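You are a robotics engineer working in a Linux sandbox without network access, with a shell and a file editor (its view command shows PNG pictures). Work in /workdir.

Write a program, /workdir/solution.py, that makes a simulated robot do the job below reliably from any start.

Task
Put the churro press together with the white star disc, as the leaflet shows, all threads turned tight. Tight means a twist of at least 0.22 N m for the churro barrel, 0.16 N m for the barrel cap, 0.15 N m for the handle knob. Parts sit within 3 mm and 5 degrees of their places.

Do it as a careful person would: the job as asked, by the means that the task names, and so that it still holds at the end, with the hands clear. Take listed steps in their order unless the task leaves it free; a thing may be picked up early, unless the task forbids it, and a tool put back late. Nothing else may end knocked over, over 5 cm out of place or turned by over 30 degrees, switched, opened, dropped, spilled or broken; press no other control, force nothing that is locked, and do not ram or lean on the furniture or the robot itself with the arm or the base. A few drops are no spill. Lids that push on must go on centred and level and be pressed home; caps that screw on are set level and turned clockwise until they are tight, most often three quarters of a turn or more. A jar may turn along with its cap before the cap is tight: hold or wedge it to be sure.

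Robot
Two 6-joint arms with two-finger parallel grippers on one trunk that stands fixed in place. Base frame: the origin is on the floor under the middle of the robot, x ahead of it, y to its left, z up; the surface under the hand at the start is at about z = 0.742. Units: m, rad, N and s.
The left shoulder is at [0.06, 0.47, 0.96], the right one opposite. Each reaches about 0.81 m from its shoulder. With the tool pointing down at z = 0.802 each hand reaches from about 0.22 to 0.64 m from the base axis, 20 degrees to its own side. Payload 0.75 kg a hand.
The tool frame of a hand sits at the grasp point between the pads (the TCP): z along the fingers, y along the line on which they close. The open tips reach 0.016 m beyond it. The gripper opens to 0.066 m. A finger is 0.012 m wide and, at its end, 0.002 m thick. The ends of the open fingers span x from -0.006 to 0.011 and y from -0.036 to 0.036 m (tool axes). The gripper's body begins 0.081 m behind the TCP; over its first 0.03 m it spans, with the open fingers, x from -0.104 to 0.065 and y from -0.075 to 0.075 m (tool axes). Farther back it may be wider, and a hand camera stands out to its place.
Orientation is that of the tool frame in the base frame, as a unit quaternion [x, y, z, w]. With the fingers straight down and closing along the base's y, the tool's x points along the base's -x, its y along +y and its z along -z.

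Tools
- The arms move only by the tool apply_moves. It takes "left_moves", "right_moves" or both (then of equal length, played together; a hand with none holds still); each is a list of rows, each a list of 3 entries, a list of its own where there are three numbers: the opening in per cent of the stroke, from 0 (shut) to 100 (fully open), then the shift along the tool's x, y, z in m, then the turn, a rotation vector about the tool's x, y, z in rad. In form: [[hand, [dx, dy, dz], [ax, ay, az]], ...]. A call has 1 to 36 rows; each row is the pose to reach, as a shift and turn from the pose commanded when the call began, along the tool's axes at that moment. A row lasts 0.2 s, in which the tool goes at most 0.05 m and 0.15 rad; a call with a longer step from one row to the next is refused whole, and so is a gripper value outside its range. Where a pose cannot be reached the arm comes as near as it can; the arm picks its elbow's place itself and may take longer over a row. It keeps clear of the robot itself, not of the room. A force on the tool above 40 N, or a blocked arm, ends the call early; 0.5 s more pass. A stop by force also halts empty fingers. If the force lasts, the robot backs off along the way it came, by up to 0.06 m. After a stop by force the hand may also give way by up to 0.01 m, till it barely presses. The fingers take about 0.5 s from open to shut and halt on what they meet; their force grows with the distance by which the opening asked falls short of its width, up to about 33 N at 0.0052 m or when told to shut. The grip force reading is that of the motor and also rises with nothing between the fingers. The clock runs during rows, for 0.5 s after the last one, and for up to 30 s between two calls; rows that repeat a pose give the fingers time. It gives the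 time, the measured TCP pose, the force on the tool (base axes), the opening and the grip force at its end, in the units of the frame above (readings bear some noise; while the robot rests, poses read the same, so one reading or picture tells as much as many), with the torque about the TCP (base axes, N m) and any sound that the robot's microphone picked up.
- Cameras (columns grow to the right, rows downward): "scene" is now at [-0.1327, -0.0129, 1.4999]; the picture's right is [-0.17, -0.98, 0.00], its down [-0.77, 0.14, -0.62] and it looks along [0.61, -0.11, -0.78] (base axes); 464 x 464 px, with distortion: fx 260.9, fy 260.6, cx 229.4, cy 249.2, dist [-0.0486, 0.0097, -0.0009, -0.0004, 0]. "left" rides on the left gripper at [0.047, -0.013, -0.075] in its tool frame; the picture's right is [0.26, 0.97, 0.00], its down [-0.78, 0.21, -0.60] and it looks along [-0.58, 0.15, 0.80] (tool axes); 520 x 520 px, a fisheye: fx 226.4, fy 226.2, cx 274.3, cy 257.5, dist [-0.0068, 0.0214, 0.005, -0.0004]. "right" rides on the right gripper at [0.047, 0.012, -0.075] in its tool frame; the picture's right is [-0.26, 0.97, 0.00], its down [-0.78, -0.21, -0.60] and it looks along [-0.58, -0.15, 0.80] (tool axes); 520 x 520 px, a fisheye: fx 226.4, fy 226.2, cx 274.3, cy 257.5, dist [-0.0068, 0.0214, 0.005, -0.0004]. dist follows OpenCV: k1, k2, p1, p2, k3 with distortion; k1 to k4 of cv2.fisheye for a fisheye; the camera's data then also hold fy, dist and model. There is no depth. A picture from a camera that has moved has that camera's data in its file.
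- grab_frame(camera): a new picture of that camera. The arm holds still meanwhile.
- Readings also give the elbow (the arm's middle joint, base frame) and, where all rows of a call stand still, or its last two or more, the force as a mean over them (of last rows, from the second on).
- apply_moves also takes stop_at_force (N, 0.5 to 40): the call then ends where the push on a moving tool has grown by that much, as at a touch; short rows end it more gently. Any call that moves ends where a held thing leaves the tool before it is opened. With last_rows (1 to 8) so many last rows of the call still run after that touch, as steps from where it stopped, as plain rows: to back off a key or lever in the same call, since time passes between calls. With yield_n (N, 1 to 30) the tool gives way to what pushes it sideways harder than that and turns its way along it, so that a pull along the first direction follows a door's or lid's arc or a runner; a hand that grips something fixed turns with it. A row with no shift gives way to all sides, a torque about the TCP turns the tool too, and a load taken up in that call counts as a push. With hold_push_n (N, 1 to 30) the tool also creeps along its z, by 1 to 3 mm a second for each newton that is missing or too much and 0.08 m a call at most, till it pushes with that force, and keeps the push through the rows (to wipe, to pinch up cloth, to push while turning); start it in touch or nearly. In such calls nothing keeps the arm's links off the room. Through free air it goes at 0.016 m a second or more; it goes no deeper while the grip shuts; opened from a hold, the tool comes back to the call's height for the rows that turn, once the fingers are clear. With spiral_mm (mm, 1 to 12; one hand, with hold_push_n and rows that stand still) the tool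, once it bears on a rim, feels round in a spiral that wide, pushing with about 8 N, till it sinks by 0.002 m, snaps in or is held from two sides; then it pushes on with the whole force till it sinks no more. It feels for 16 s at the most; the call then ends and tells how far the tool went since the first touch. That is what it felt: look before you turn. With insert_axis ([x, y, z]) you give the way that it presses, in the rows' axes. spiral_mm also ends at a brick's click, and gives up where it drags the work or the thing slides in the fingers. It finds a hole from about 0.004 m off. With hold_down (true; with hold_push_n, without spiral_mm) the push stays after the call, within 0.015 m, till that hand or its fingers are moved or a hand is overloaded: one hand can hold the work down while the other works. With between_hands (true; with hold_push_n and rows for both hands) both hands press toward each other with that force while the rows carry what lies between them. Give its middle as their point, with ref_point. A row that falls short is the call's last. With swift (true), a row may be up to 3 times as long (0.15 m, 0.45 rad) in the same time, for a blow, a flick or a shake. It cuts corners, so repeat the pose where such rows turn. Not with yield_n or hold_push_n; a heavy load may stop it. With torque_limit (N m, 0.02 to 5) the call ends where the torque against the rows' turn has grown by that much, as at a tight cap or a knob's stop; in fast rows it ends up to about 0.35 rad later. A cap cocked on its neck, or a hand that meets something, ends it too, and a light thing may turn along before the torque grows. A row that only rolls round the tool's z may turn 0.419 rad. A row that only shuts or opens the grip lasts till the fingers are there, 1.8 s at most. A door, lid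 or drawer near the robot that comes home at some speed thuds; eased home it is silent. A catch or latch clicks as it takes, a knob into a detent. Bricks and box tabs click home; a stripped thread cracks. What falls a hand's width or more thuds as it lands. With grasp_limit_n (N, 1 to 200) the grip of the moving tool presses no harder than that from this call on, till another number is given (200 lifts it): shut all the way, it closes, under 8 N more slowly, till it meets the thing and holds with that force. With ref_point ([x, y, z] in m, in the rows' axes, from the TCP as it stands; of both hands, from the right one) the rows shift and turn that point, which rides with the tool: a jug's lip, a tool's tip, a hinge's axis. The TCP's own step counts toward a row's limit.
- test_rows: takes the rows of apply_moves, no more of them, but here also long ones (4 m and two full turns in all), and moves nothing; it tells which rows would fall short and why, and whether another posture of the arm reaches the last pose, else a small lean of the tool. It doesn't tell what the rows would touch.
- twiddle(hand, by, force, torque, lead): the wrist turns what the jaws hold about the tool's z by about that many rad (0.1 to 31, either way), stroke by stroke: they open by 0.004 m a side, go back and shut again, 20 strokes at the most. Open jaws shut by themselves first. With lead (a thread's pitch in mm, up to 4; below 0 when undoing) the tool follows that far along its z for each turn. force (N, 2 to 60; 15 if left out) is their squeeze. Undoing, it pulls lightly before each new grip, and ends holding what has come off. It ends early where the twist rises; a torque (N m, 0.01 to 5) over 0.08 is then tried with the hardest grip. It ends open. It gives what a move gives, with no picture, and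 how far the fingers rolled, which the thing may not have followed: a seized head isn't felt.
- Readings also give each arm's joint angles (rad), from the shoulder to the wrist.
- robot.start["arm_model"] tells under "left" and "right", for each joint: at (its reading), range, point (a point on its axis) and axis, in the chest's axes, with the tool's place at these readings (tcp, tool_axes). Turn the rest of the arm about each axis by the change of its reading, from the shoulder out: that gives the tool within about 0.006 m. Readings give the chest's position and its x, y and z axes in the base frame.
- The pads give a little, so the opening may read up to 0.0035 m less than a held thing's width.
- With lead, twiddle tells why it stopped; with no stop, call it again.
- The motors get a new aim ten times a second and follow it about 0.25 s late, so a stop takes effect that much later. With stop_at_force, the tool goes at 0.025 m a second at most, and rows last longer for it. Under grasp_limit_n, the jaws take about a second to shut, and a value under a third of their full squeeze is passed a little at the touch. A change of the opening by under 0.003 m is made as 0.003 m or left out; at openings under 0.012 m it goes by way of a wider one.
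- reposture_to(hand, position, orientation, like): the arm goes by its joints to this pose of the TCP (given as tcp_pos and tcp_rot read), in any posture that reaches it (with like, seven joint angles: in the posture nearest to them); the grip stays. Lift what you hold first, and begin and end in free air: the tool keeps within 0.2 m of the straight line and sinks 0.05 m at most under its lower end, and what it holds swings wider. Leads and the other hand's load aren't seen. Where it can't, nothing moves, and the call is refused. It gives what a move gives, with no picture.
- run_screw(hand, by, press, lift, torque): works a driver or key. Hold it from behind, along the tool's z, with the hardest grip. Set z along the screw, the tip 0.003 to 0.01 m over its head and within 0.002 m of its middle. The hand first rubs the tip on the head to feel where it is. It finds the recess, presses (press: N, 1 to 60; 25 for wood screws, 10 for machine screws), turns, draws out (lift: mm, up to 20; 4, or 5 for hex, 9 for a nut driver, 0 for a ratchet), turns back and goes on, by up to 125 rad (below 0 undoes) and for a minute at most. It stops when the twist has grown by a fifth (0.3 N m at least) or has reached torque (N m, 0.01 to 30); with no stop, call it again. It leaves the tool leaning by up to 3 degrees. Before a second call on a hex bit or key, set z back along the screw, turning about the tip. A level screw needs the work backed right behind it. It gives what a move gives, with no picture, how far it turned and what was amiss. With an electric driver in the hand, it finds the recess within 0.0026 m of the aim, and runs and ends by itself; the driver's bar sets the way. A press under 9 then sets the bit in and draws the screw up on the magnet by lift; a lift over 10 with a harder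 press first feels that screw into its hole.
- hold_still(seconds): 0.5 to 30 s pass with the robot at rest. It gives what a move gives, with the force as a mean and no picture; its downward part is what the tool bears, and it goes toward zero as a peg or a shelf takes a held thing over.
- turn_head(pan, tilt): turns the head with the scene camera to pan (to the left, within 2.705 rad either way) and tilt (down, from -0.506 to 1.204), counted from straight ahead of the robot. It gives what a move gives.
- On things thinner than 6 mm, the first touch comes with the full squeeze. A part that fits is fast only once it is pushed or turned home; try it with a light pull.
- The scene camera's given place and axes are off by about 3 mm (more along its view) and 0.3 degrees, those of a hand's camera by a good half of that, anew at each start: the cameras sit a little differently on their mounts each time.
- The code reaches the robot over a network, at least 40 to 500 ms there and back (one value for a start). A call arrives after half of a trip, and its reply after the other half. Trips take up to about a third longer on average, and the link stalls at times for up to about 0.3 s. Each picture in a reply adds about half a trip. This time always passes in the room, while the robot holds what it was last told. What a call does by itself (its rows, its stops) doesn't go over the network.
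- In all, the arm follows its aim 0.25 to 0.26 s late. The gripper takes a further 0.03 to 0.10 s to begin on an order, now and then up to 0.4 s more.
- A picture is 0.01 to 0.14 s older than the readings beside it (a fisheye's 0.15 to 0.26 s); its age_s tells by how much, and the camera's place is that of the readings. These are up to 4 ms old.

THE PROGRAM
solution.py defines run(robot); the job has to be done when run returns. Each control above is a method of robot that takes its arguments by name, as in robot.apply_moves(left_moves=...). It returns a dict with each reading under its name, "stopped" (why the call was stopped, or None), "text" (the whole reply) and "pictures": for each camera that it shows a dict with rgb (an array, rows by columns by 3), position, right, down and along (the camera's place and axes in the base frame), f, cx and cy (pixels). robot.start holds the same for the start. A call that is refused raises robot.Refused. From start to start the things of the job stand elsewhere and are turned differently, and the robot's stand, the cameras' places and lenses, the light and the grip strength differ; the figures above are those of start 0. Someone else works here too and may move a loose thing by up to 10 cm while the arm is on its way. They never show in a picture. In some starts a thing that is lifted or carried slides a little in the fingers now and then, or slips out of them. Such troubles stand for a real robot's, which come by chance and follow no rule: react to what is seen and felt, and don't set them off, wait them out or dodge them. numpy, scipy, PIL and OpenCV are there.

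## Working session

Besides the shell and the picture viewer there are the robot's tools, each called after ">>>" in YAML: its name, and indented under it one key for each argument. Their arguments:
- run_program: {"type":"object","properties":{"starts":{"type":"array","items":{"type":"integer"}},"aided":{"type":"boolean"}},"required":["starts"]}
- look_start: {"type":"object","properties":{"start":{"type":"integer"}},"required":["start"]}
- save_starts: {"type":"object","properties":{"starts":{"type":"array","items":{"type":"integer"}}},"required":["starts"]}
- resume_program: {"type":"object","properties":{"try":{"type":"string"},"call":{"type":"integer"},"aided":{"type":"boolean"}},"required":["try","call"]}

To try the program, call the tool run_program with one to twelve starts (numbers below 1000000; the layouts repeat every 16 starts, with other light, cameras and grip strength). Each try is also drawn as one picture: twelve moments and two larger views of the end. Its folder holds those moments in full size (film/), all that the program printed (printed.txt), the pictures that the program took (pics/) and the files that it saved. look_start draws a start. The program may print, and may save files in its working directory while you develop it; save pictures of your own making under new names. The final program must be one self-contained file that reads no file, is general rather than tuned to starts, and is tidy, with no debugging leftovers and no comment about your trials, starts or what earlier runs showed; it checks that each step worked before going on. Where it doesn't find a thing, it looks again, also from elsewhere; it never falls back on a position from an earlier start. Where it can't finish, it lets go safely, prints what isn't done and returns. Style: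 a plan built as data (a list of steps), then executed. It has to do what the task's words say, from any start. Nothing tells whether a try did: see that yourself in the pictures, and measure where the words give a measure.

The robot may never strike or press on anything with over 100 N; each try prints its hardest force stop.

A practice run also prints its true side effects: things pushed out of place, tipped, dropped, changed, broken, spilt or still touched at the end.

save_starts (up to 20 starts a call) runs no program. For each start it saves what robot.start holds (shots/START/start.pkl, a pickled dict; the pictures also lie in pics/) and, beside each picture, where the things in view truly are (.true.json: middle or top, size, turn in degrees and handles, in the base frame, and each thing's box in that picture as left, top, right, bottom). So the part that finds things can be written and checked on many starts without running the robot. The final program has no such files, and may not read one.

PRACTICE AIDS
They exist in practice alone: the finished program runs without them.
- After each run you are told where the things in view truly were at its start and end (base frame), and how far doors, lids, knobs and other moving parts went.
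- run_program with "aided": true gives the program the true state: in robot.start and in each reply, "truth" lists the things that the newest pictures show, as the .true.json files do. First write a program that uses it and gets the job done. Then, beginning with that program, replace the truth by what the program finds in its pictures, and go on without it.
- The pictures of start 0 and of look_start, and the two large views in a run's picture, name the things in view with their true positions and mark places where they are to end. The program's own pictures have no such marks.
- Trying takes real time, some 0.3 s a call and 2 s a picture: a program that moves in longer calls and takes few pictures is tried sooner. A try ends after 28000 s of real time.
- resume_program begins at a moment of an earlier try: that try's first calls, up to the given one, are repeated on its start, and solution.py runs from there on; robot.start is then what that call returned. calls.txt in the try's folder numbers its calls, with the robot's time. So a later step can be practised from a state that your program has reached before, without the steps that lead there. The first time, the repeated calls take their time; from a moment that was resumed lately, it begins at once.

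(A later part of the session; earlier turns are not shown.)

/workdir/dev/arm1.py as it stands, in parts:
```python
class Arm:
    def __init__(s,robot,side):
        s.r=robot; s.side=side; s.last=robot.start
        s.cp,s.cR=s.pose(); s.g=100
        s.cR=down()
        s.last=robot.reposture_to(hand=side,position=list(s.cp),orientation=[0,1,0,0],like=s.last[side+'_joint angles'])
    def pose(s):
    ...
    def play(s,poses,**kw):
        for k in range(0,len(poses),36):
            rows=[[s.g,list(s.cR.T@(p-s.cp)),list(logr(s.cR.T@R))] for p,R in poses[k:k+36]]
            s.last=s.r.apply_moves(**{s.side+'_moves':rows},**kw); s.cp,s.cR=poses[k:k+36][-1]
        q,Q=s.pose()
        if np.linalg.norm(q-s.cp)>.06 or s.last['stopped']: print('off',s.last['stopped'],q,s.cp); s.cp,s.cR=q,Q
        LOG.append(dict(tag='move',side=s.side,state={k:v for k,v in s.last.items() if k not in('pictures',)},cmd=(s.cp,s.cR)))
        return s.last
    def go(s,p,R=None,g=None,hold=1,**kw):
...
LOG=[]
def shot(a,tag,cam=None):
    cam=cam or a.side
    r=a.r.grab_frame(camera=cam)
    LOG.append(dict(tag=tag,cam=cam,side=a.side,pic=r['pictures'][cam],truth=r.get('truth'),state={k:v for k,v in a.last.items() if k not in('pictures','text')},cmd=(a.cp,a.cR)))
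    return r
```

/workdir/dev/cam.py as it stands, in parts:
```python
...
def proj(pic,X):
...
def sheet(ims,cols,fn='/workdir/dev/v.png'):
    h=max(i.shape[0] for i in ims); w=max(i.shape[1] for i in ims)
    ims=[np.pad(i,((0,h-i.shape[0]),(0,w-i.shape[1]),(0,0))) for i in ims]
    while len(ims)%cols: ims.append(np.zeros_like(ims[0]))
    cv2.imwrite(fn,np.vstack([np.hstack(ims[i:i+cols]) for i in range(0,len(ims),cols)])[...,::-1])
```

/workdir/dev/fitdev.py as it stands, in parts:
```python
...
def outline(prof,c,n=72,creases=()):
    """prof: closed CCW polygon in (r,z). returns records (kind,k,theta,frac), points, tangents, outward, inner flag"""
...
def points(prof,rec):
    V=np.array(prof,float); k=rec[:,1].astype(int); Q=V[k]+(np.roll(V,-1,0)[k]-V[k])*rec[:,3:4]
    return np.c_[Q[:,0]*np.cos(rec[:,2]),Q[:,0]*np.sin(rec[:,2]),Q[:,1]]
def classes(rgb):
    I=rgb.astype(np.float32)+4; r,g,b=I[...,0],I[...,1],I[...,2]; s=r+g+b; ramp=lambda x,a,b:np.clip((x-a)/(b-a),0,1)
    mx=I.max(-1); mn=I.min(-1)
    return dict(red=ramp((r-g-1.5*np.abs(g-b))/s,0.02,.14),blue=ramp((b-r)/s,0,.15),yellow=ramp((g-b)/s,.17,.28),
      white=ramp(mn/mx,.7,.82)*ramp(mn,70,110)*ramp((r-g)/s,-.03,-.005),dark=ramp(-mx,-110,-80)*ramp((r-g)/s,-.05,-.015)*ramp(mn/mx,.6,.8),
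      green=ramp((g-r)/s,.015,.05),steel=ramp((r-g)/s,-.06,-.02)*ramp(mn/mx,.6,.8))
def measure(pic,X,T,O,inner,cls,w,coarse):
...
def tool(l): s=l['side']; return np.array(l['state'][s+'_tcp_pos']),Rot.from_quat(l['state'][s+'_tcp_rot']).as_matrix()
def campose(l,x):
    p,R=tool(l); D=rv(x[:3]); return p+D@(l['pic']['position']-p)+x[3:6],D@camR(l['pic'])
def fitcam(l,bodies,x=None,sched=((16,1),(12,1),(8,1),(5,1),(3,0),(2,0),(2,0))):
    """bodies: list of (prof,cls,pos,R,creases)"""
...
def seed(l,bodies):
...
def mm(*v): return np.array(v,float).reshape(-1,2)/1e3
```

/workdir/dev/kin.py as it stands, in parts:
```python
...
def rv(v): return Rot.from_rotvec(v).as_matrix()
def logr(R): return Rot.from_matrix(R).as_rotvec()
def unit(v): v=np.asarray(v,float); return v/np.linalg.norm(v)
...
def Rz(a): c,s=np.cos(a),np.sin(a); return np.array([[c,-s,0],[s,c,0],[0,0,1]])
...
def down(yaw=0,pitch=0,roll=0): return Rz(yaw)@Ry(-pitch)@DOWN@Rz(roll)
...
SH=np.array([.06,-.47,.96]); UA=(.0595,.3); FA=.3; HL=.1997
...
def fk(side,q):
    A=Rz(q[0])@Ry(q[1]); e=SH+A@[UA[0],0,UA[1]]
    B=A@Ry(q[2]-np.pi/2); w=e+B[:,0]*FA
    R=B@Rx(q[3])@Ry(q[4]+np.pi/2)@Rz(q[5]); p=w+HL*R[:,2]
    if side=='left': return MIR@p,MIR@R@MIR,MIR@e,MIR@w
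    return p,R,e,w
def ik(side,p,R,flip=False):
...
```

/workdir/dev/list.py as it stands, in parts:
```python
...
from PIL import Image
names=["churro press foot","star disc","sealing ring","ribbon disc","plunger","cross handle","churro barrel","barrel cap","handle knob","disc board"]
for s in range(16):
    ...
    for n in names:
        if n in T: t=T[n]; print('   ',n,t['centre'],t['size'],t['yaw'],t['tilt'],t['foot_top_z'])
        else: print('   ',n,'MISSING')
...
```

View /workdir/dev/v.png

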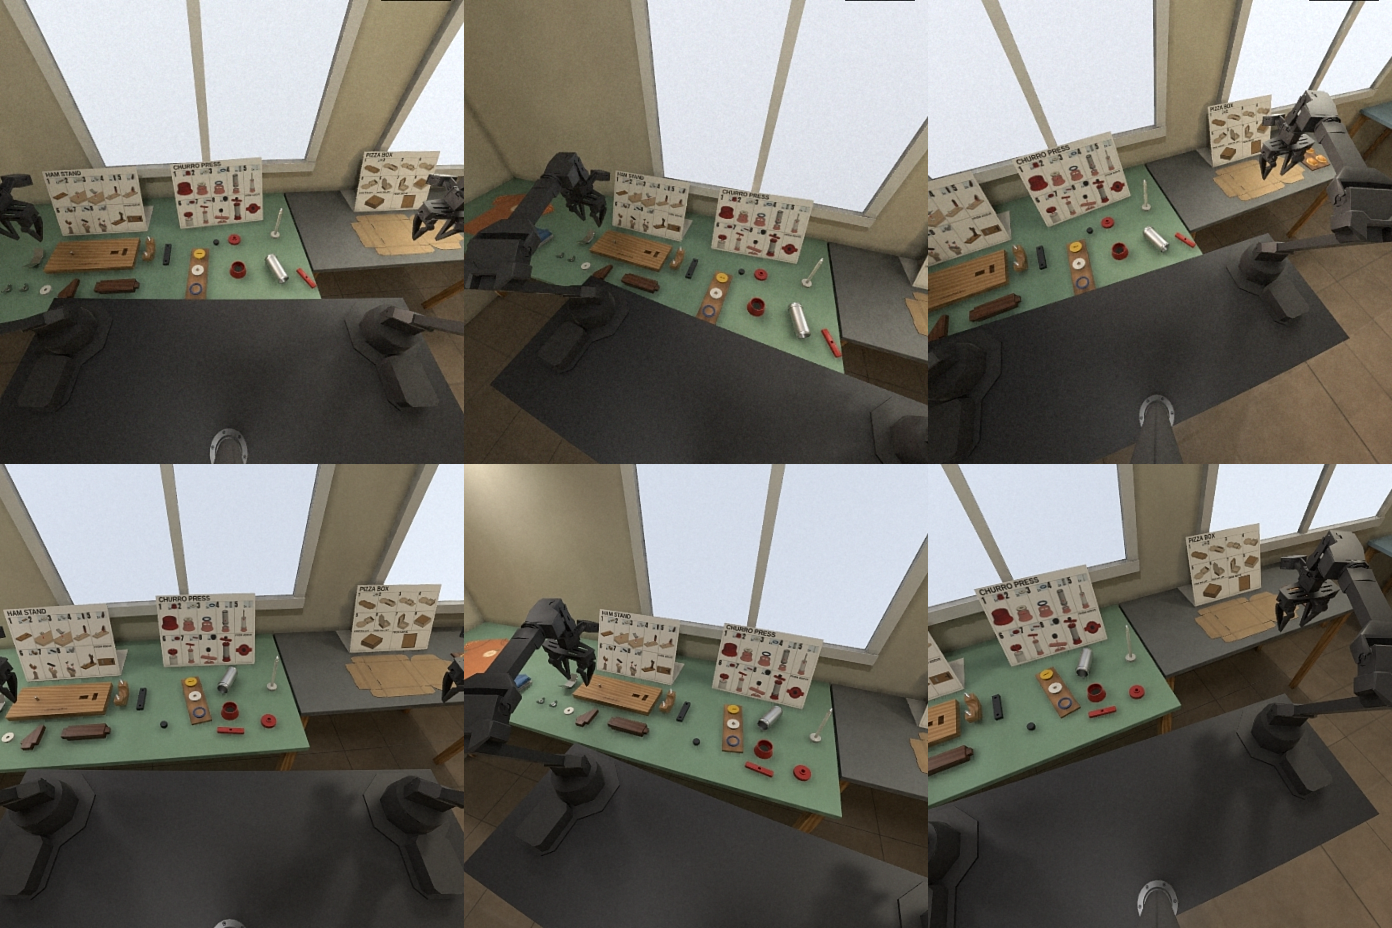

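```bash
cd /workdir/dev; cat > geo.py <<'E'
from fitdev import *
from scipy.sparse import lil_matrix
np.set_printoptions(suppress=True,linewidth=200)
D=dict(dr=25,dh=6,rr=25,ri=18.5,rh=4,fb=35.5,fr=29,fi=25.7,fh=36,fc=12,fo=20,fl=20,cr=28.5,cb=29,ch=15,cs=11,ci=6.5,kr=13,kb=10,kl=4,pr=21.5,ph=8,ps=6,pl=147,pt=3)
def models(d):
    globals().update(d)
    return {'star disc':(mm(0,0,dr,0,dr,dh,0,dh),'white',(2,)),'ribbon disc':(mm(0,0,dr,0,dr,dh,0,dh),'yellow',(2,)),'sealing ring':(mm(ri,0,rr,0,rr,rh,ri,rh),'blue',()),
'churro press foot':(mm(32,0,fb,0,fr,fc,fr,fh,fi,fh,fi,fl,fo,fl),'red',(3,)),'handle knob':(mm(0,0,kb,0,kb,kl,kr,kl,kr,19,0,19),'dark',(4,)),'barrel cap':(mm(ci,0,cb,0,cr,ch,cs,ch,cs,20,ci,20),'red',(2,4,5)),
'plunger':(mm(0,0,pr,0,pr,ph,ps,ph,ps,pl,pt,pl,pt,172.7,0,172.7),'white',(2,))}
if __name__=='__main__':
  S=[]
  for r in('004_start11','005_start0','006_start4','006_start14','006_start13'):
    LL=[l for l in pickle.load(open(f'../runs/{r}/log.pkl','rb')) if 'pic' in l and l['tag'] not in('scene','leaf')]
    if r[:3]=='005': LL=LL[:19]
    for l in LL: l['run']=r; S.append(l)
  def bodies(l,M):
    T=[t for t in l['truth'] if t['name'] in M]
    return [t['name'] for t in T],[(M[t['name']][0],M[t['name']][1],np.r_[t['centre'][:2],t['foot_top_z'][0]],np.eye(3),M[t['name']][2]) for t in T]
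  for it in range(3):
    M=models(D); G=[]
    for l in S:
        nm,B=bodies(l,M)
        if it==0: x,obs,r=fitcam(l,B,seed(l,B),sched=((8,1),(5,1),(3,0),(2,0)))
        else: x,obs,r=fitcam(l,B,l['x'],sched=((3 if it==1 else 2,0),))
        l['x']=x; l['obs']=obs; l['nm']=nm; l['B']=B; l['n']=len(r); l['pic'].pop('cl'); l['pic'].pop('fl')
        if len(r)>200: G.append(l)
    keys=list(D); sites=sorted({(l['run'],n,tuple(b[2])) for l in G for n,b in zip(l['nm'],l['B'])}); si={k:i for i,k in enumerate(sites)}
    nd=len(keys); N=nd+3*len(sites)+6*len(G); d0=np.array(list(D.values()),float)
    v=np.r_[d0*1e-3,np.zeros(3*len(sites)),np.concatenate([l['x'] for l in G])]
    for gn in range(5):
        H=np.zeros((N,N)); g=np.zeros(N); Ms=[models(dict(zip(keys,v[:nd]*1e3+e*.01))) for e in np.r_[np.zeros((1,nd)),np.eye(nd)]]
        for gi,l in enumerate(G):
            o=nd+3*len(sites)+6*gi
            for ob,n,b in zip(l['obs'],l['nm'],l['B']):
                if len(ob[1])<8: continue
                k=nd+3*si[(l['run'],n,tuple(b[2]))]
                def f(M,y): c,C=campose(l,y[3:]); return ((proj(l['pic'],(points(M[n][0],ob[1])+b[2]+y[:3]-c)@C)-ob[3])*ob[4]).sum(1)
                y=np.r_[v[k:k+3],v[o:o+6]]; r=f(Ms[0],y); dd=[j for j in range(nd) if (Ms[j+1][n][0]!=Ms[0][n][0]).any()]
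                J=np.array([(f(Ms[j+1],y)-r)/1e-5 for j in dd]+[(f(Ms[0],y+e*1e-5)-r)/1e-5 for e in np.eye(9)]).T
                w=1/(1+(r/(.4 if it else 1))**2)/.5; ix=np.r_[dd,k:k+3,o:o+6].astype(int); H[np.ix_(ix,ix)]+=J.T@(J*w[:,None]); g[ix]+=J.T@(w*r)
        pw=np.r_[np.full(nd,1e6),np.full(3*len(sites),1/.0002**2),np.full(6*len(G),100)]; pw[keys.index('fh')]=pw[keys.index('dh')]=1e9
        H+=np.diag(pw); g+=pw*np.r_[v[:nd]-d0*1e-3,v[nd:]]; v-=np.linalg.solve(H,g)
    D=dict(zip(keys,(v[:nd]*1e3).round(2).tolist())); print(len(G),D)
    for gi,l in enumerate(G): o=nd+3*len(sites)+6*gi; l['x']=v[o:o+6]
  pickle.dump((S,D),open('geo.pkl','wb'))
E
time python3 geo.py; cat > t.py <<'E'
from geo import *
S,D=pickle.load(open('geo.pkl','rb')); M=models(D); ims=[]
def crop(l,n,Z=5,h=45):
    k=l['nm'].index(n); b=l['B'][k]; c,C=campose(l,l['x']); P=outline(M[n][0],c-b[2],creases=M[n][2])[1]+b[2]; U=proj(l['pic'],(P-c)@C)
    m=(U.min(0)+U.max(0))/2; Z=400/(np.ptp(U,axis=0).max()+10); A=np.array([[Z,0,200-Z*m[0]],[0,Z,200-Z*m[1]]]); im=cv2.warpAffine((255*(l['pic']['rgb']/255)**.7).astype(np.uint8),A,(400,400),flags=cv2.INTER_CUBIC)
    for u in U: cv2.circle(im,tuple((A@np.r_[u,1]).round().astype(int)),1,(0,255,255),-1)
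    return im
for n in('churro press foot','barrel cap','handle knob','plunger'):
    G=[l for l in S if n in l['nm'] and l['n']>200]; G.sort(key=lambda l:np.linalg.norm(l['pic']['position']-l['B'][l['nm'].index(n)][2])+(len(l['obs'][l['nm'].index(n)][1])<30))
    ims+=[crop(l,n) for l in G[:8:2]]
sheet(ims,4)
E
python3 t.py
```

```text
106 {'dr': 24.77, 'dh': 5.74, 'rr': 24.66, 'ri': 18.01, 'rh': 3.37, 'fb': 35.24, 'fr': 28.74, 'fi': 25.68, 'fh': 35.8, 'fc': 11.81, 'fo': 17.93, 'fl': 19.19, 'cr': 28.83, 'cb': 28.52, 'ch': 13.76, 'cs': 11.49, 'ci': 6.42, 'kr': 12.87, 'kb': 9.44, 'kl': 3.17, 'pr': 21.23, 'ph': 9.94, 'ps': 6.15, 'pl': 146.66, 'pt': 3.0}
108 {'dr': 24.77, 'dh': 5.6, 'rr': 24.66, 'ri': 17.95, 'rh': 3.32, 'fb': 35.25, 'fr': 28.71, 'fi': 25.73, 'fh': 35.74, 'fc': 11.65, 'fo': 17.42, 'fl': 16.37, 'cr': 28.84, 'cb': 28.44, 'ch': 13.59, 'cs': 11.59, 'ci': 6.42, 'kr': 12.73, 'kb': 8.69, 'kl': 2.81, 'pr': 21.19, 'ph': 11.12, 'ps': 6.16, 'pl': 147.33, 'pt': 3.05}
108 {'dr': 24.78, 'dh': 5.51, 'rr': 24.67, 'ri': 17.92, 'rh': 3.31, 'fb': 35.28, 'fr': 28.78, 'fi': 25.73, 'fh': 35.67, 'fc': 11.43, 'fo': 17.41, 'fl': 14.96, 'cr': 28.85, 'cb': 28.47, 'ch': 13.54, 'cs': 11.61, 'ci': 6.41, 'kr': 12.7, 'kb': 8.74, 'kl': 3.42, 'pr': 21.22, 'ph': 11.23, 'ps': 6.18, 'pl': 147.53, 'pt': 3.07}
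real	1m43.324s
user	1m41.366s
sys	0m1.349s
```

View /workdir/dev/v.png

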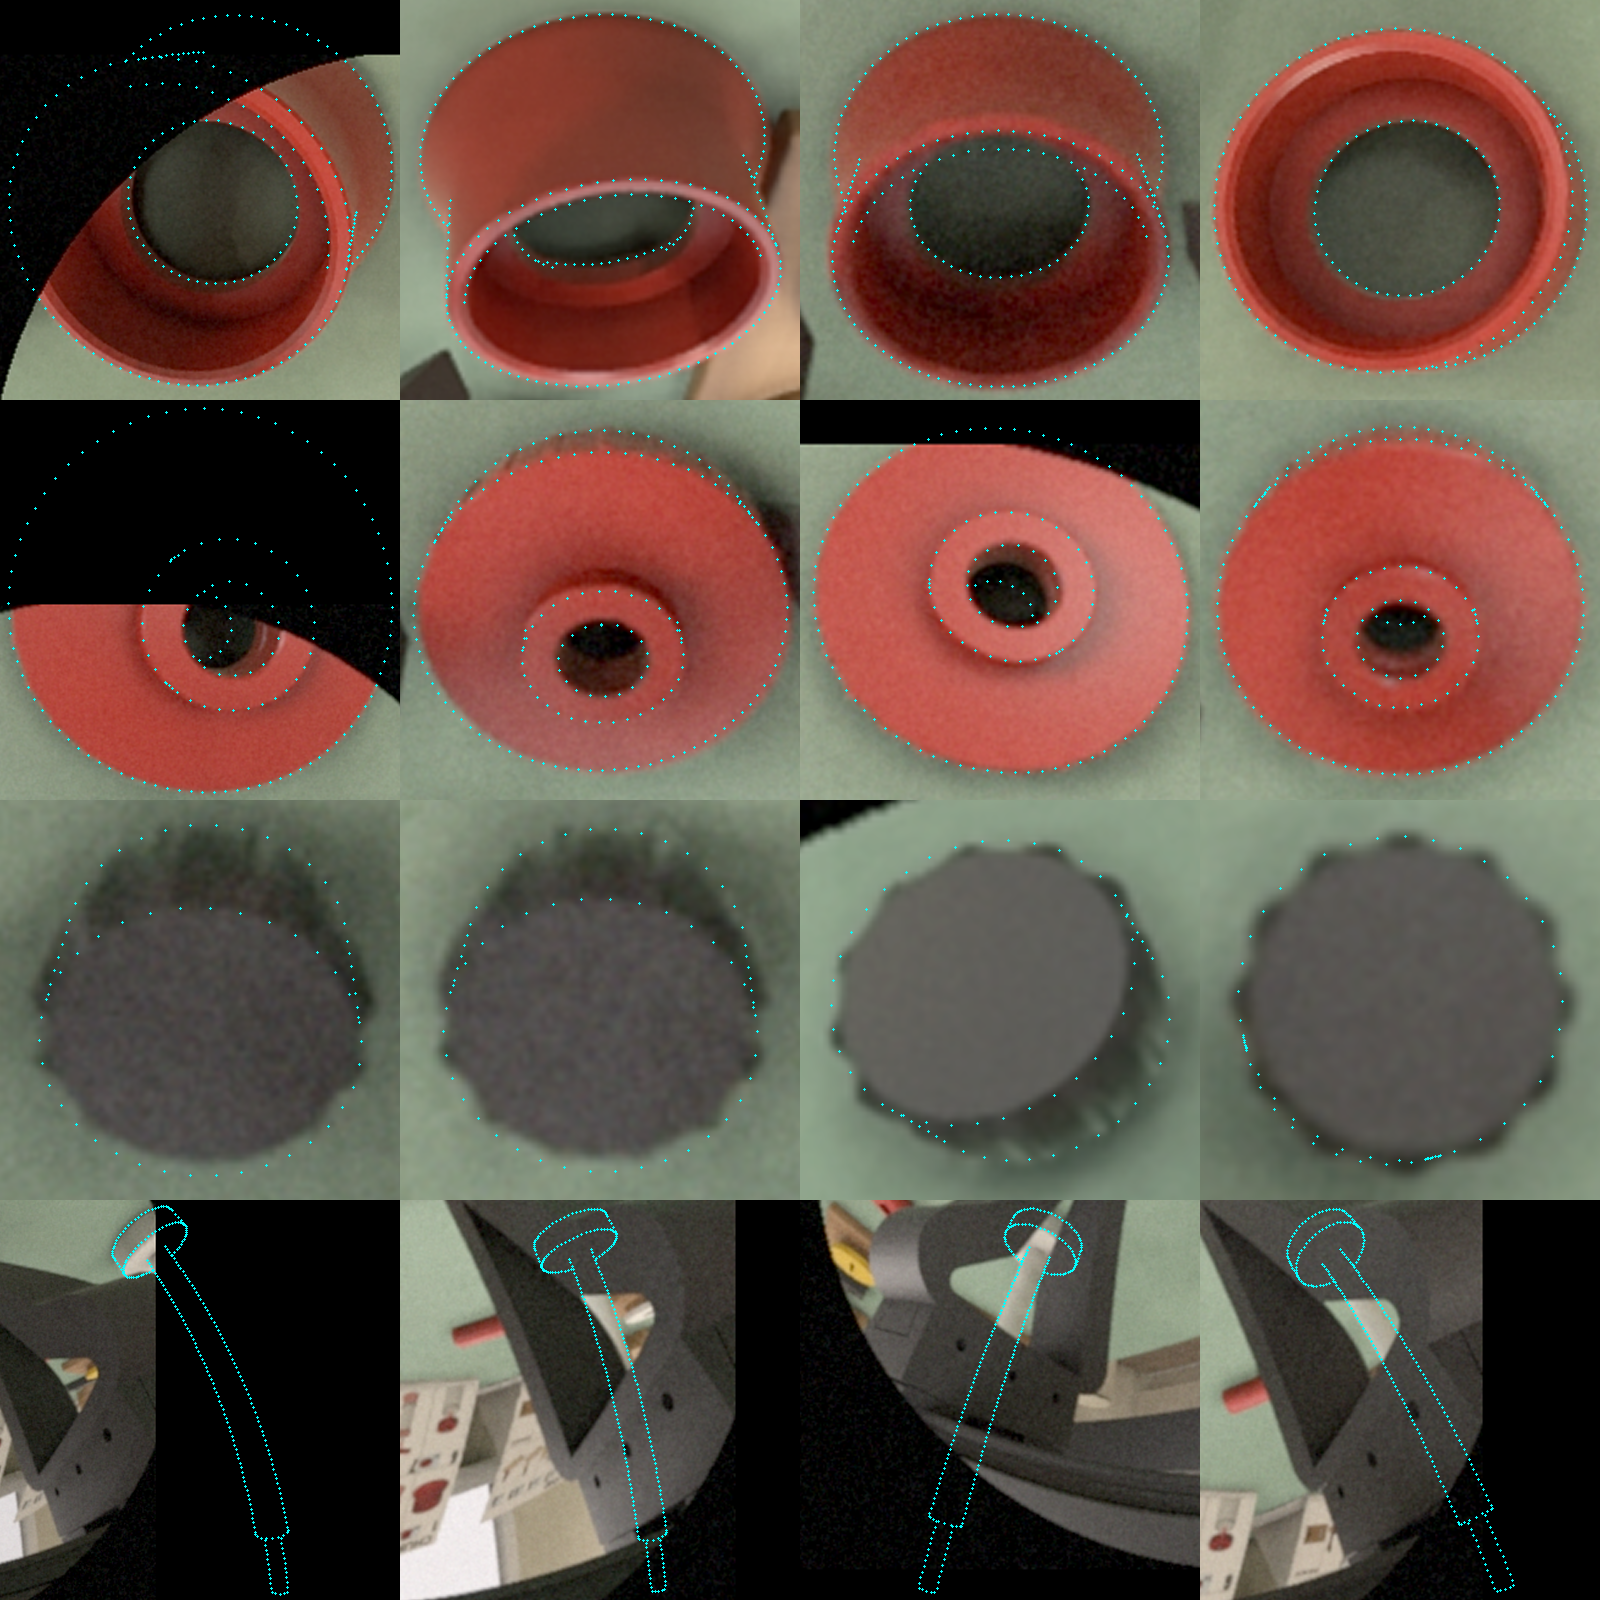

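```bash
cd /workdir/dev; cat > t.py <<'E'
from geo import *
S,D=pickle.load(open('geo.pkl','rb'))
def grav(side,q):
    p,R,e,w=fk('right',q); r=lambda x:np.hypot(*(x-SH)[:2])*np.sign((x-SH)[:2]@[np.cos(q[0]),np.sin(q[0])]); h=w+.09*R[:,2]
    return np.array([.9*r(e)*.6+.8*(r(e)+r(w))/2+.9*r(h), .8*(r(w)-r(e))/2+.9*(r(h)-r(e)), .9*(r(h)-r(w))])*9.8
for run in sorted({l['run'] for l in S}):
  for side in('left','right'):
    G=[l for l in S if l['run']==run and l['side']==side and l['n']>230]
    if len(G)<5: continue
    Q=[ik(side,*tool(l)) for l in G]
    def f(v,raw=False):
        o=[]
        for l,q in zip(G,Q):
            g=grav(side,q); d=v[:6].copy(); d[[1,2,4]]+=v[9:12]*(g-[6,3,.2])
            p,R=fk(side,q+d)[:2]; p0,R0=tool(l)
            o.append(np.r_[logr(R@R0.T@rv(-l['x'][:3]))/.005,(p+R@v[6:9]-p0-l['x'][3:])/.001])
        return np.array(o) if raw else np.r_[np.ravel(o),v[:6]/.05,v[6:9]/.002,v[9:]/.01]
    r=least_squares(f,np.zeros(12),loss='soft_l1',x_scale=.01); v=r.x; o=f(v,True)
    print(run,side,len(G),'off',np.degrees(v[:6]).round(1),'mount',(v[6:9]*1e3).round(1),'sag',(v[9:]*1e3).round(1),'res deg',np.degrees(np.median(abs(o[:,:3]),0)*.005*1.5).round(2),'mm',(1.5*np.median(abs(o[:,3:]),0)).round(1))
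E
python3 t.py
cat > fing.py <<'E'
from geo import *
CM={'left':(np.array([47.14,-13.87,-76.33])/1e3,rv([-0.54384,-0.41833,1.26447])),'right':(np.array([46.47,12.21,-74.87])/1e3,rv([-0.44804,-0.58298,1.76]))}
P=[]
for s in range(16):
    d=pickle.load(open(f'../shots/{s}/start.pkl','rb'))
    for side in CM: P.append((s,side,d['pictures'][side],d[side+'_opening']))
for s in(4,13,14):
    for l in pickle.load(open(f'../runs/006_start{s}/log.pkl','rb')):
        if l['tag']=='open' and l['state'][l['side']+'_opening']>.005: P.append((s,l['side'],l['pic'],l['state'][l['side']+'_opening']))
        if l['tag']=='open' and s==4: print(l['state'][l['side']+'_opening'],l['state'][l['side']+'_grip_force'])
# corners: far root, far tip, near tip, near outer root   (x, y beyond opening/2, z)
F0=np.array([[-8,0,-45],[-4.7,.5,16],[7.5,1,16],[12,25,-35]])/1e3
def pts(F,op):
    X=[];T=[];O=[]
    for sy in(1,-1):
        V=(F+[0,op/2,0])*[1,sy,1]
        for k,(n,o,a,b) in enumerate(((30,[-1,-sy*.3,0],0,.96),(8,[0,-sy*.3,1],.25,.75),(30,[1,0,.3],.1,1))):
            for t in np.linspace(a,b,n): X.append(V[k]+t*(V[k+1]-V[k])); T.append(unit(V[k+1]-V[k])); O.append(o)
    return np.array(X),np.array(T),np.array(O,float)
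if __name__=='__main__':
  keys=sorted({p[:2] for p in P}); v=np.r_[F0.ravel(),np.zeros(3*len(keys))]
  for _,_,pic,_ in P: 
    g=cv2.GaussianBlur(pic['rgb'],(0,0),.6); c=classes(g); pic['cl']={'f':1-np.maximum(c['green'],np.clip((g.max(2)-80.)/30,0,1)).astype(np.float32)}; pic['fl']=pic['rgb'].astype(np.float32)
  for w in(12,10,8,5,3,2,2):
    obs=[]
    for s,side,pic,op in P:
        k=12+3*keys.index((s,side)); c,C=CM[side]; X,T,O=pts(v[:12].reshape(4,3),op)
        obs.append((k,)+measure(pic,(X-c-v[k:k+3])@C,T@C,O@C,np.zeros(len(X),bool),'f',w,1))
    B=[np.array([pts(e.reshape(4,3),0)[0] for e in np.eye(12)]),pts(np.zeros((4,3))+1e-12*F0,1)[0]]
    def f(v):
        X0=np.tensordot(v[:12],B[0],1)
        return np.concatenate([((proj(pic,(X0+op*B[1]-CM[side][0]-v[k:k+3])@CM[side][1])-m)*n).sum(1)[ok] for (s,side,pic,op),(k,m,n,ok) in zip(P,obs)]+[v[12:]/.002*.15,(v[:12]-F0.ravel())/.005*.15])
    r=least_squares(f,v,loss='cauchy',f_scale=max(.3,w/6),x_scale=.001,max_nfev=8); v=r.x
  print((v[:12].reshape(4,3)*1e3).round(2),np.median(abs(r.fun)),len(r.fun))
  M=v[12:].reshape(-1,3)*1e3; print(M[::2].mean(0),M[1::2].mean(0),M.std(0))
  for k,m in zip(keys,M):
    if k[0] in(0,4,11,13,14): print(k,m.round(1))
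E
time python3 fing.py 2>&1 | grep -v -i "warn\|unit"
```

```text
004_start11 left 15 off [ 1.2  1.1 -1.3 -4.3  1.5 -2.7] mount [0.4 2.3 2.2] sag [-0.6 -0.7  3.8] res deg [0.11 0.2  0.17] mm [0.6 0.8 0.5]
004_start11 right 7 off [-1.3 -0.7  0.4  3.1  0.9 -1.8] mount [ 0.9  2.2 -0.7] sag [0.7 0.8 0.6] res deg [0.23 0.16 0.12] mm [0.3 0.4 0.4]
005_start0 right 16 off [ 0.8  0.9 -1.  -3.   1.5  1.2] mount [1.5 0.7 0.8] sag [-1.6  0.9  2. ] res deg [0.44 0.41 0.11] mm [0.5 1.2 0.4]
006_start13 left 10 off [ 0.6  1.2 -0.7 -2.   0.2 -0.9] mount [-1.3  1.7 -0.8] sag [-2.3 -1.3  0.2] res deg [0.07 0.13 0.05] mm [0.3 0.3 0.4]
006_start13 right 12 off [ 0.5 -2.6  2.8  0.5 -3.8  2.6] mount [2.7 1.7 0.2] sag [ 5.2 -2.9 -1.8] res deg [0.07 0.21 0.08] mm [0.3 0.8 0.6]
006_start14 left 11 off [-1.5  0.4 -0.7  3.   1.6  1.1] mount [ 1.6  3.  -0.9] sag [-0.9  3.5  2.5] res deg [0.12 0.14 0.08] mm [0.2 0.4 0.2]
006_start14 right 10 off [ 0.6  1.  -0.9 -2.2  0.9 -1.1] mount [-0.9  0.7 -1.9] sag [-0.2 -0.2 -1.2] res deg [0.06 0.11 0.03] mm [0.5 0.4 0.3]
006_start4 left 10 off [ 1.8 -0.9  1.2 -2.4 -2.9 -1. ] mount [ 1.2  1.1 -0.2] sag [ 0.2 -2.  -0.4] res deg [0.15 0.12 0.09] mm [0.9 0.4 0.2]
006_start4 right 13 off [ 0.2 -0.9  1.   0.1 -1.3  0.5] mount [-4.  -0.1  2.8] sag [ 2.9 -0.3  3.5] res deg [0.18 0.18 0.14] mm [1.1 0.5 0.5]
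0.066 0.0
0.0499 0.1
0.0299 0.0
0.0099 0.1
0.0 25.6
0.066 0.0
0.0499 0.1
0.0299 0.0
0.0099 0.2
0.0 26.4
[[-26.19   6.87 -51.26]
 [ -1.95  -0.03  15.88]
 [  8.     0.4   17.27]
 [ 17.08  22.15 -30.07]] 0.12984008428697813 6241
[-0.8056853   1.81445502  0.77054112] [ 0.70542702  0.60699566 -0.81180462] [1.76100362 1.23771312 2.0525    ]
(0, 'left') [-0.7 -0.2 -1. ]
(0, 'right') [1.1 1.7 0.3]
(4, 'left') [ 0.9  0.7 -1.3]
(4, 'right') [-4.3 -0.7  1.9]
(11, 'left') [-0.2  2.8  2.1]
(11, 'right') [ 2.3  2.7 -5.4]
(13, 'left') [-1.7  1.7  0.4]
(13, 'right') [ 2.6  1.8 -1.2]
(14, 'left') [ 1.2  2.6 -1. ]
(14, 'right') [-0.5  0.2  0.8]
real	0m13.880s
user	0m20.382s
sys	0m0.497s
```

```bash
cd /workdir
cat dev/kin.py dev/arm1.py > solution.py; cat >> solution.py <<'E'
def run(robot):
  try:
    L=Arm(robot,'left'); R=Arm(robot,'right')
    L.go([.33,.2,1.0],down(-.8)); R.go([.3,-.25,1.08],down(.9,.3)); R.go([.3,-.1,1.08],down(1.0,1.57)); R.go([.3,-.04,1.08],down(1.06,1.57))
    for roll in(0,-.5,-1.3,-2.07,1.07,2.64):
        L.go([.39,.13,.96],down(-1.0,0,roll)); shot(R,'hand'); LOG[-1]['state']={k:v for k,v in L.last.items() if k!='pictures'}
    R.go([.3,-.25,1.08],down(.9,.3)); L.go([.33,.3,1.0],down(-.8))
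    R.go([.36,-.1,1.0],down(.9,0,-2.2)); shot(R,'deck'); R.go([.36,-.1,.86],down(.9,0,-2.2)); shot(R,'deck'); shot(R,'deck','scene')
    for x in(.26,.24,.22,.2,.18):
        d=R.cR.T@(np.array([x,-.1,.80])-R.cp); print(x,robot.test_rows(right_moves=[[100,list(d),[0,0,0]]])['text'][:200])
  finally:
    pickle.dump(LOG,open('log.pkl','wb'))
E
```

```text
(no output)
```

>>> run_program:
  starts: [14]

```text
start 14: the program ran to its end; ended at 38 s after 28 calls; force stops 0; side effects: none; picture: runs/007_start14/film.png
truly, at the start (base frame, m): churro press foot middle [0.455, -0.005, 0.767], turned 98.0 degrees; star disc middle [0.49, 0.183, 0.77], turned 95.0 degrees; sealing ring middle [0.406, 0.175, 0.769], turned 95.0 degrees; plunger middle [0.504, -0.264, 0.835], turned -20.0 degrees; cross handle middle [0.326, -0.024, 0.756], turned 7.0 degrees; churro barrel middle [0.431, -0.14, 0.775], turned -83.0 degrees; barrel cap middle [0.624, -0.206, 0.759], turned -160.0 degrees; handle knob middle [0.469, 0.09, 0.758], turned 139.0 degrees; disc board middle [0.49, 0.183, 0.758], turned -85.0 degrees; ribbon disc middle [0.575, 0.191, 0.77], turned 95.0 degrees; clamp bar middle [0.519, 0.319, 0.756], turned -88.0 degrees; hoof yoke middle [0.527, 0.395, 0.785], turned -88.0 degrees; leaflet middle [0.763, 0.094, 0.881], turned -91.0 degrees
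truly, at the end (base frame, m): churro press foot middle [0.455, -0.005, 0.767], turned 98.0 degrees; star disc middle [0.49, 0.183, 0.77], turned 95.0 degrees; sealing ring middle [0.406, 0.175, 0.769], turned 95.0 degrees; plunger middle [0.504, -0.264, 0.835], turned -20.0 degrees; cross handle middle [0.326, -0.024, 0.756], turned 7.0 degrees; churro barrel middle [0.431, -0.14, 0.775], turned -83.0 degrees; barrel cap middle [0.624, -0.206, 0.759], turned -160.0 degrees; handle knob middle [0.469, 0.09, 0.758], turned 139.0 degrees; wooden post middle [0.359, 0.497, 0.763], turned -88.0 degrees; clamp bar middle [0.519, 0.319, 0.756], turned -88.0 degrees; hoof yoke middle [0.527, 0.395, 0.785], turned -88.0 degrees; disc board middle [0.49, 0.183, 0.758], turned -85.0 degrees; ribbon disc middle [0.575, 0.191, 0.77], turned 95.0 degrees; leaflet middle [0.763, 0.094, 0.881], turned -91.0 degrees
unreachable [ 0.3  -0.1   1.08]
unreachable [ 0.3  -0.04  1.08]
0.26 every row is in reach
0.24 every row is in reach
0.22 every row is in reach
0.2 every row is in reach
0.18 right hand would fall short: row 1 (row 1: the arm would meet the robot's body; short by 0.02 m and 0.0 rad; no clear posture reaches the last pose from here)
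```

```bash
cd /workdir/dev; cat > t.py <<'E'
from fing import *
import glob
L=[l for l in pickle.load(open(sorted(glob.glob('../runs/*_start14/log.pkl'))[-1],'rb')) if 'pic' in l]
off={'left':np.radians([-1.5,.4,-.7,3,1.6,1.1]),'right':np.radians([.6,1,-.9,-2.2,.9,-1.1])}
ims=[]
for l in [L[i] for i in(1,3,5,7)]:
    P={s:fk(s,np.delete(l['state'][s+'_joint angles'],2)+off[s])[:2] for s in off}
    c=P['right'][0]+P['right'][1]@CM['right'][0]; C=P['right'][1]@CM['right'][1]; p,R=P['left']
    if l['tag']=='deck': ims.append(cv2.resize(l['pic']['rgb'],(840,840))); continue
    v=R.T@(c-p); print(v); ax=0 if abs(v[1])>abs(v[0]) else 1
    a,z=np.meshgrid(np.arange(-140,140,1/3)/1e3,np.arange(-250,30,1/3)/1e3); X=p+a[...,None]*R[:,ax]+z[...,None]*R[:,2]
    m=proj(l['pic'],(X-c)@C).astype(np.float32); im=cv2.remap((255*(l['pic']['rgb']/255)**.6).astype(np.uint8),m[...,0],m[...,1],cv2.INTER_CUBIC)
    for k in range(-120,140,20):
        im[::6,(k+140)*3]=(255,255,0); cv2.putText(im,str(k),((k+140)*3-12,15),0,.45,(255,0,0))
    for k in range(-240,30,20):
        im[(k+250)*3,::6]=(255,255,0); cv2.putText(im,str(k),(0,(k+250)*3),0,.45,(255,0,0))
    ims.append(im)
sheet(ims,2)
E
python3 t.py | tail -3
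```

```text
[-0.05705434 -0.44893458 -0.16529075]
[ 0.44939886 -0.05381824 -0.16757863]
[ 0.05037619  0.44977577 -0.16713625]
```

View /workdir/dev/v.png

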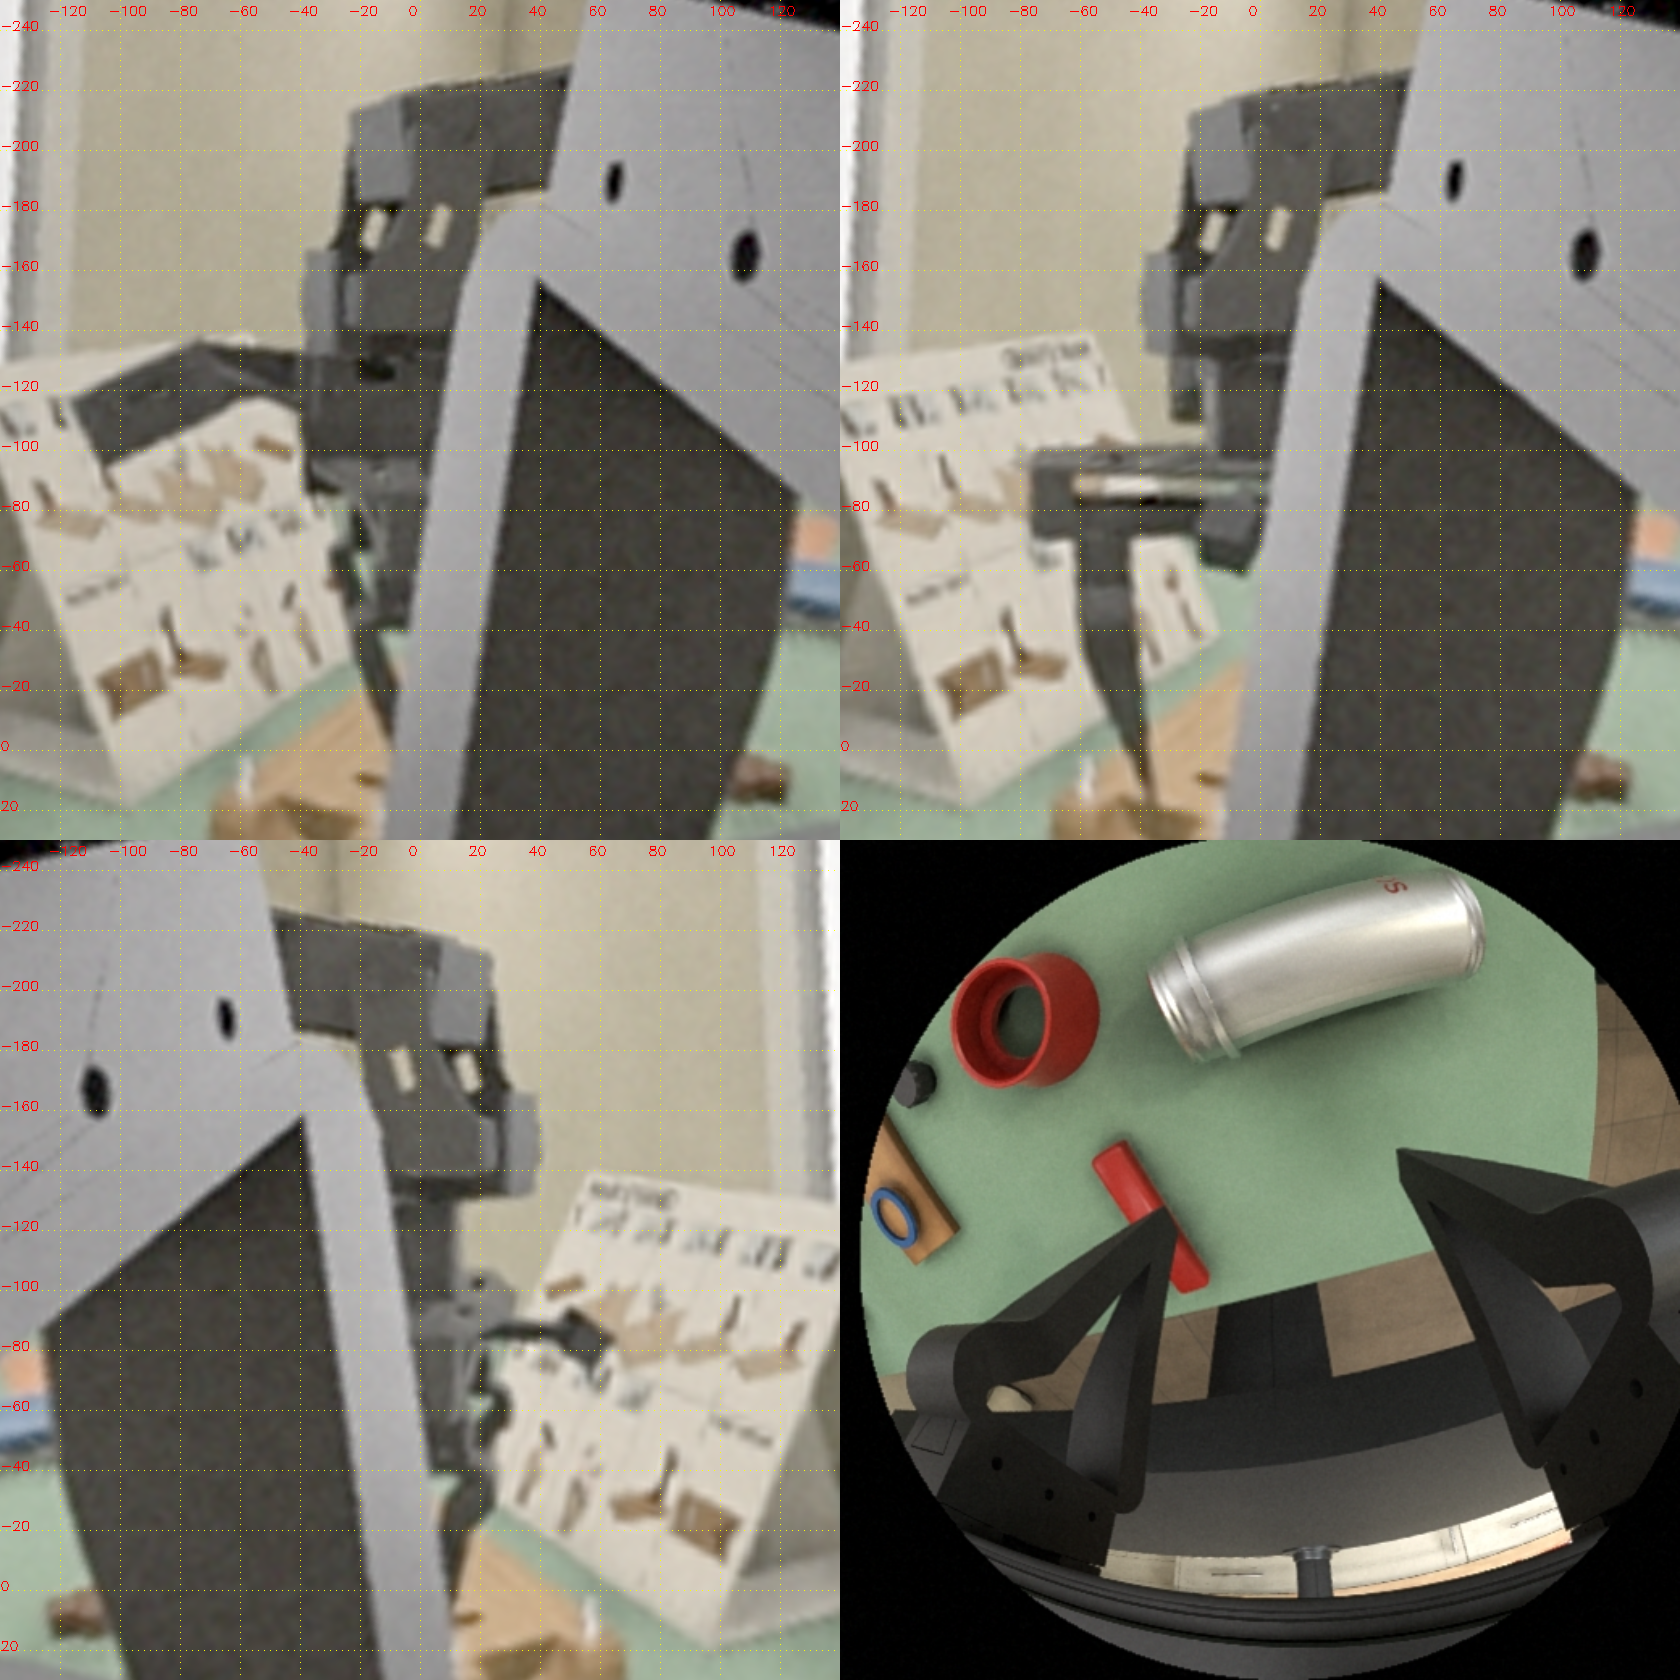

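```bash
cd /workdir/dev
cat > t.py <<'E'
from geo import *
S,D=pickle.load(open('geo.pkl','rb')); M=models(D)
L=[l for l in pickle.load(open('../runs/005_start0/log.pkl','rb')) if l['tag']=='small']
x=None;X=[];Q=[]
for l in L:
    B=[(M[t['name']][0],M[t['name']][1],np.r_[t['centre'][:2],t['foot_top_z'][0]],np.eye(3),M[t['name']][2]) for t in l['truth'] if t['name'] in M]
    x,obs,r=fitcam(l,B,seed(l,B) if x is None else x,sched=((6,1),(3,0),(2,0))); p,R=tool(l); Q.append(ik('right',p,R)); X.append(np.r_[np.degrees(R.T@x[:3]),R.T@x[3:]*1e3])
X=np.array(X); Q=np.array(Q); print('std',X.std(0).round(2))
A=np.c_[np.tanh(np.diff(Q,axis=0)/.005),Q[1:]-Q.mean(0),np.ones(len(Q)-1)]; c=np.linalg.lstsq(A,X[1:],rcond=None)[0]; print(c[:6].round(2),(X[1:]-A@c).std(0).round(2))
# friction against load
def grav(q):
    p,R,e,w=fk('right',q); r=lambda x:(x-SH)[:2]@[np.cos(q[0]),np.sin(q[0])]; h=w+.09*R[:,2]
    return np.array([1,.9*r(e)*.6+.8*(r(e)+r(w))/2+.9*r(h), .8*(r(w)-r(e))/2+.9*(r(h)-r(e)),1,1,1])
for run in('006_start4','006_start13','006_start14'):
  for side in('left','right'):
    L=[l for l in pickle.load(open(f'../runs/{run}/log.pkl','rb')) if l['tag']=='move' and l['side']==side]
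    C=np.array([ik(side,*l['cmd']) for l in L]); Q=np.array([np.delete(l['state'][side+'_joint angles'],2) for l in L]); G=np.array([grav(q) for q in Q]); E=((Q-C)/G)[1:]*1e3; d=np.diff(C,axis=0)
    print(run,side,' | '.join('%.0f±%.0f %.0f±%.0f'%(E[d[:,j]>.06,j].mean(),E[d[:,j]>.06,j].std(),E[d[:,j]<-.06,j].mean(),E[d[:,j]<-.06,j].std()) for j in(0,1,2,4,5)))
# top views of barrel, handle; side view of plunger tip
ims=[]
for nm,zo in(('churro barrel',0),('cross handle',.007)):
  G=[(np.linalg.norm(l['pic']['position'][:2]-t['centre'][:2]),i,t) for i,l in enumerate(S) for t in l['truth'] if t['name']==nm and l['n']>200 and l['pic']['position'][2]<.97]
  for _,i,t in sorted(G,key=lambda g:g[0])[:2]:
    l=S[i]; c,C=campose(l,l['x']); R=Rz(np.radians(t['yaw'])); print(nm,(R.T@(c-t['centre'])*1e3).round())
    a,b=np.meshgrid(np.arange(-80,80,1/6)/1e3,np.arange(-35,35,1/6)/1e3); X=np.array(t['centre'])+[0,0,zo]+a[...,None]*R[:,0]+b[...,None]*R[:,1]
    m=proj(l['pic'],(X-c)@C).astype(np.float32); im=cv2.remap(l['pic']['rgb'],m[...,0],m[...,1],cv2.INTER_CUBIC); im[30::60,::6]=(255,255,0); im[::6,::60]=(255,255,0); ims.append(im)
sheet(ims,2)
E
python3 t.py
```

```text
std [0.36 0.32 0.08 0.57 0.5  0.26]
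[[-0.24 -0.16 -0.02  0.36 -0.34  0.  ]
 [-0.15 -0.16 -0.06 -0.03 -0.17 -0.  ]
 [-0.23 -0.19 -0.08 -0.15 -0.26 -0.14]
 [-0.36 -0.32 -0.03  0.47 -0.34  0.23]
 [ 0.07  0.06 -0.02 -0.19  0.03 -0.13]
 [-0.12 -0.16 -0.    0.29 -0.01  0.24]] [0.21 0.15 0.03 0.18 0.21 0.14]
006_start4 left -2±2 5±0 | 4±1 34±8 | 19±2 38±6 | -1±2 5±5 | -14±18 5±3
006_start4 right 2±0 4±4 | 8±4 55±9 | -7±7 31±19 | 0±4 3±3 | -5±3 3±3
006_start13 left 1±1 13±0 | 6±7 43±9 | -18±31 59±17 | -4±2 5±5 | -5±8 4±4
006_start13 right 0±3 6±0 | 5±2 36±4 | 14±14 75±9 | -10±6 3±1 | -7±4 3±0
006_start14 left 5±0 10±0 | 11±2 76±33 | -13±2 50±5 | -6±1 3±4 | 5±9 3±3
006_start14 right 3±1 -2±0 | 16±3 47±15 | -5±8 -3±23 | 5±7 5±6 | -6±2 0±5
churro barrel [-27.  13. 170.]
churro barrel [-46. -69. 190.]
cross handle [ -3.  49. 107.]
cross handle [ 51.  -3. 116.]
```

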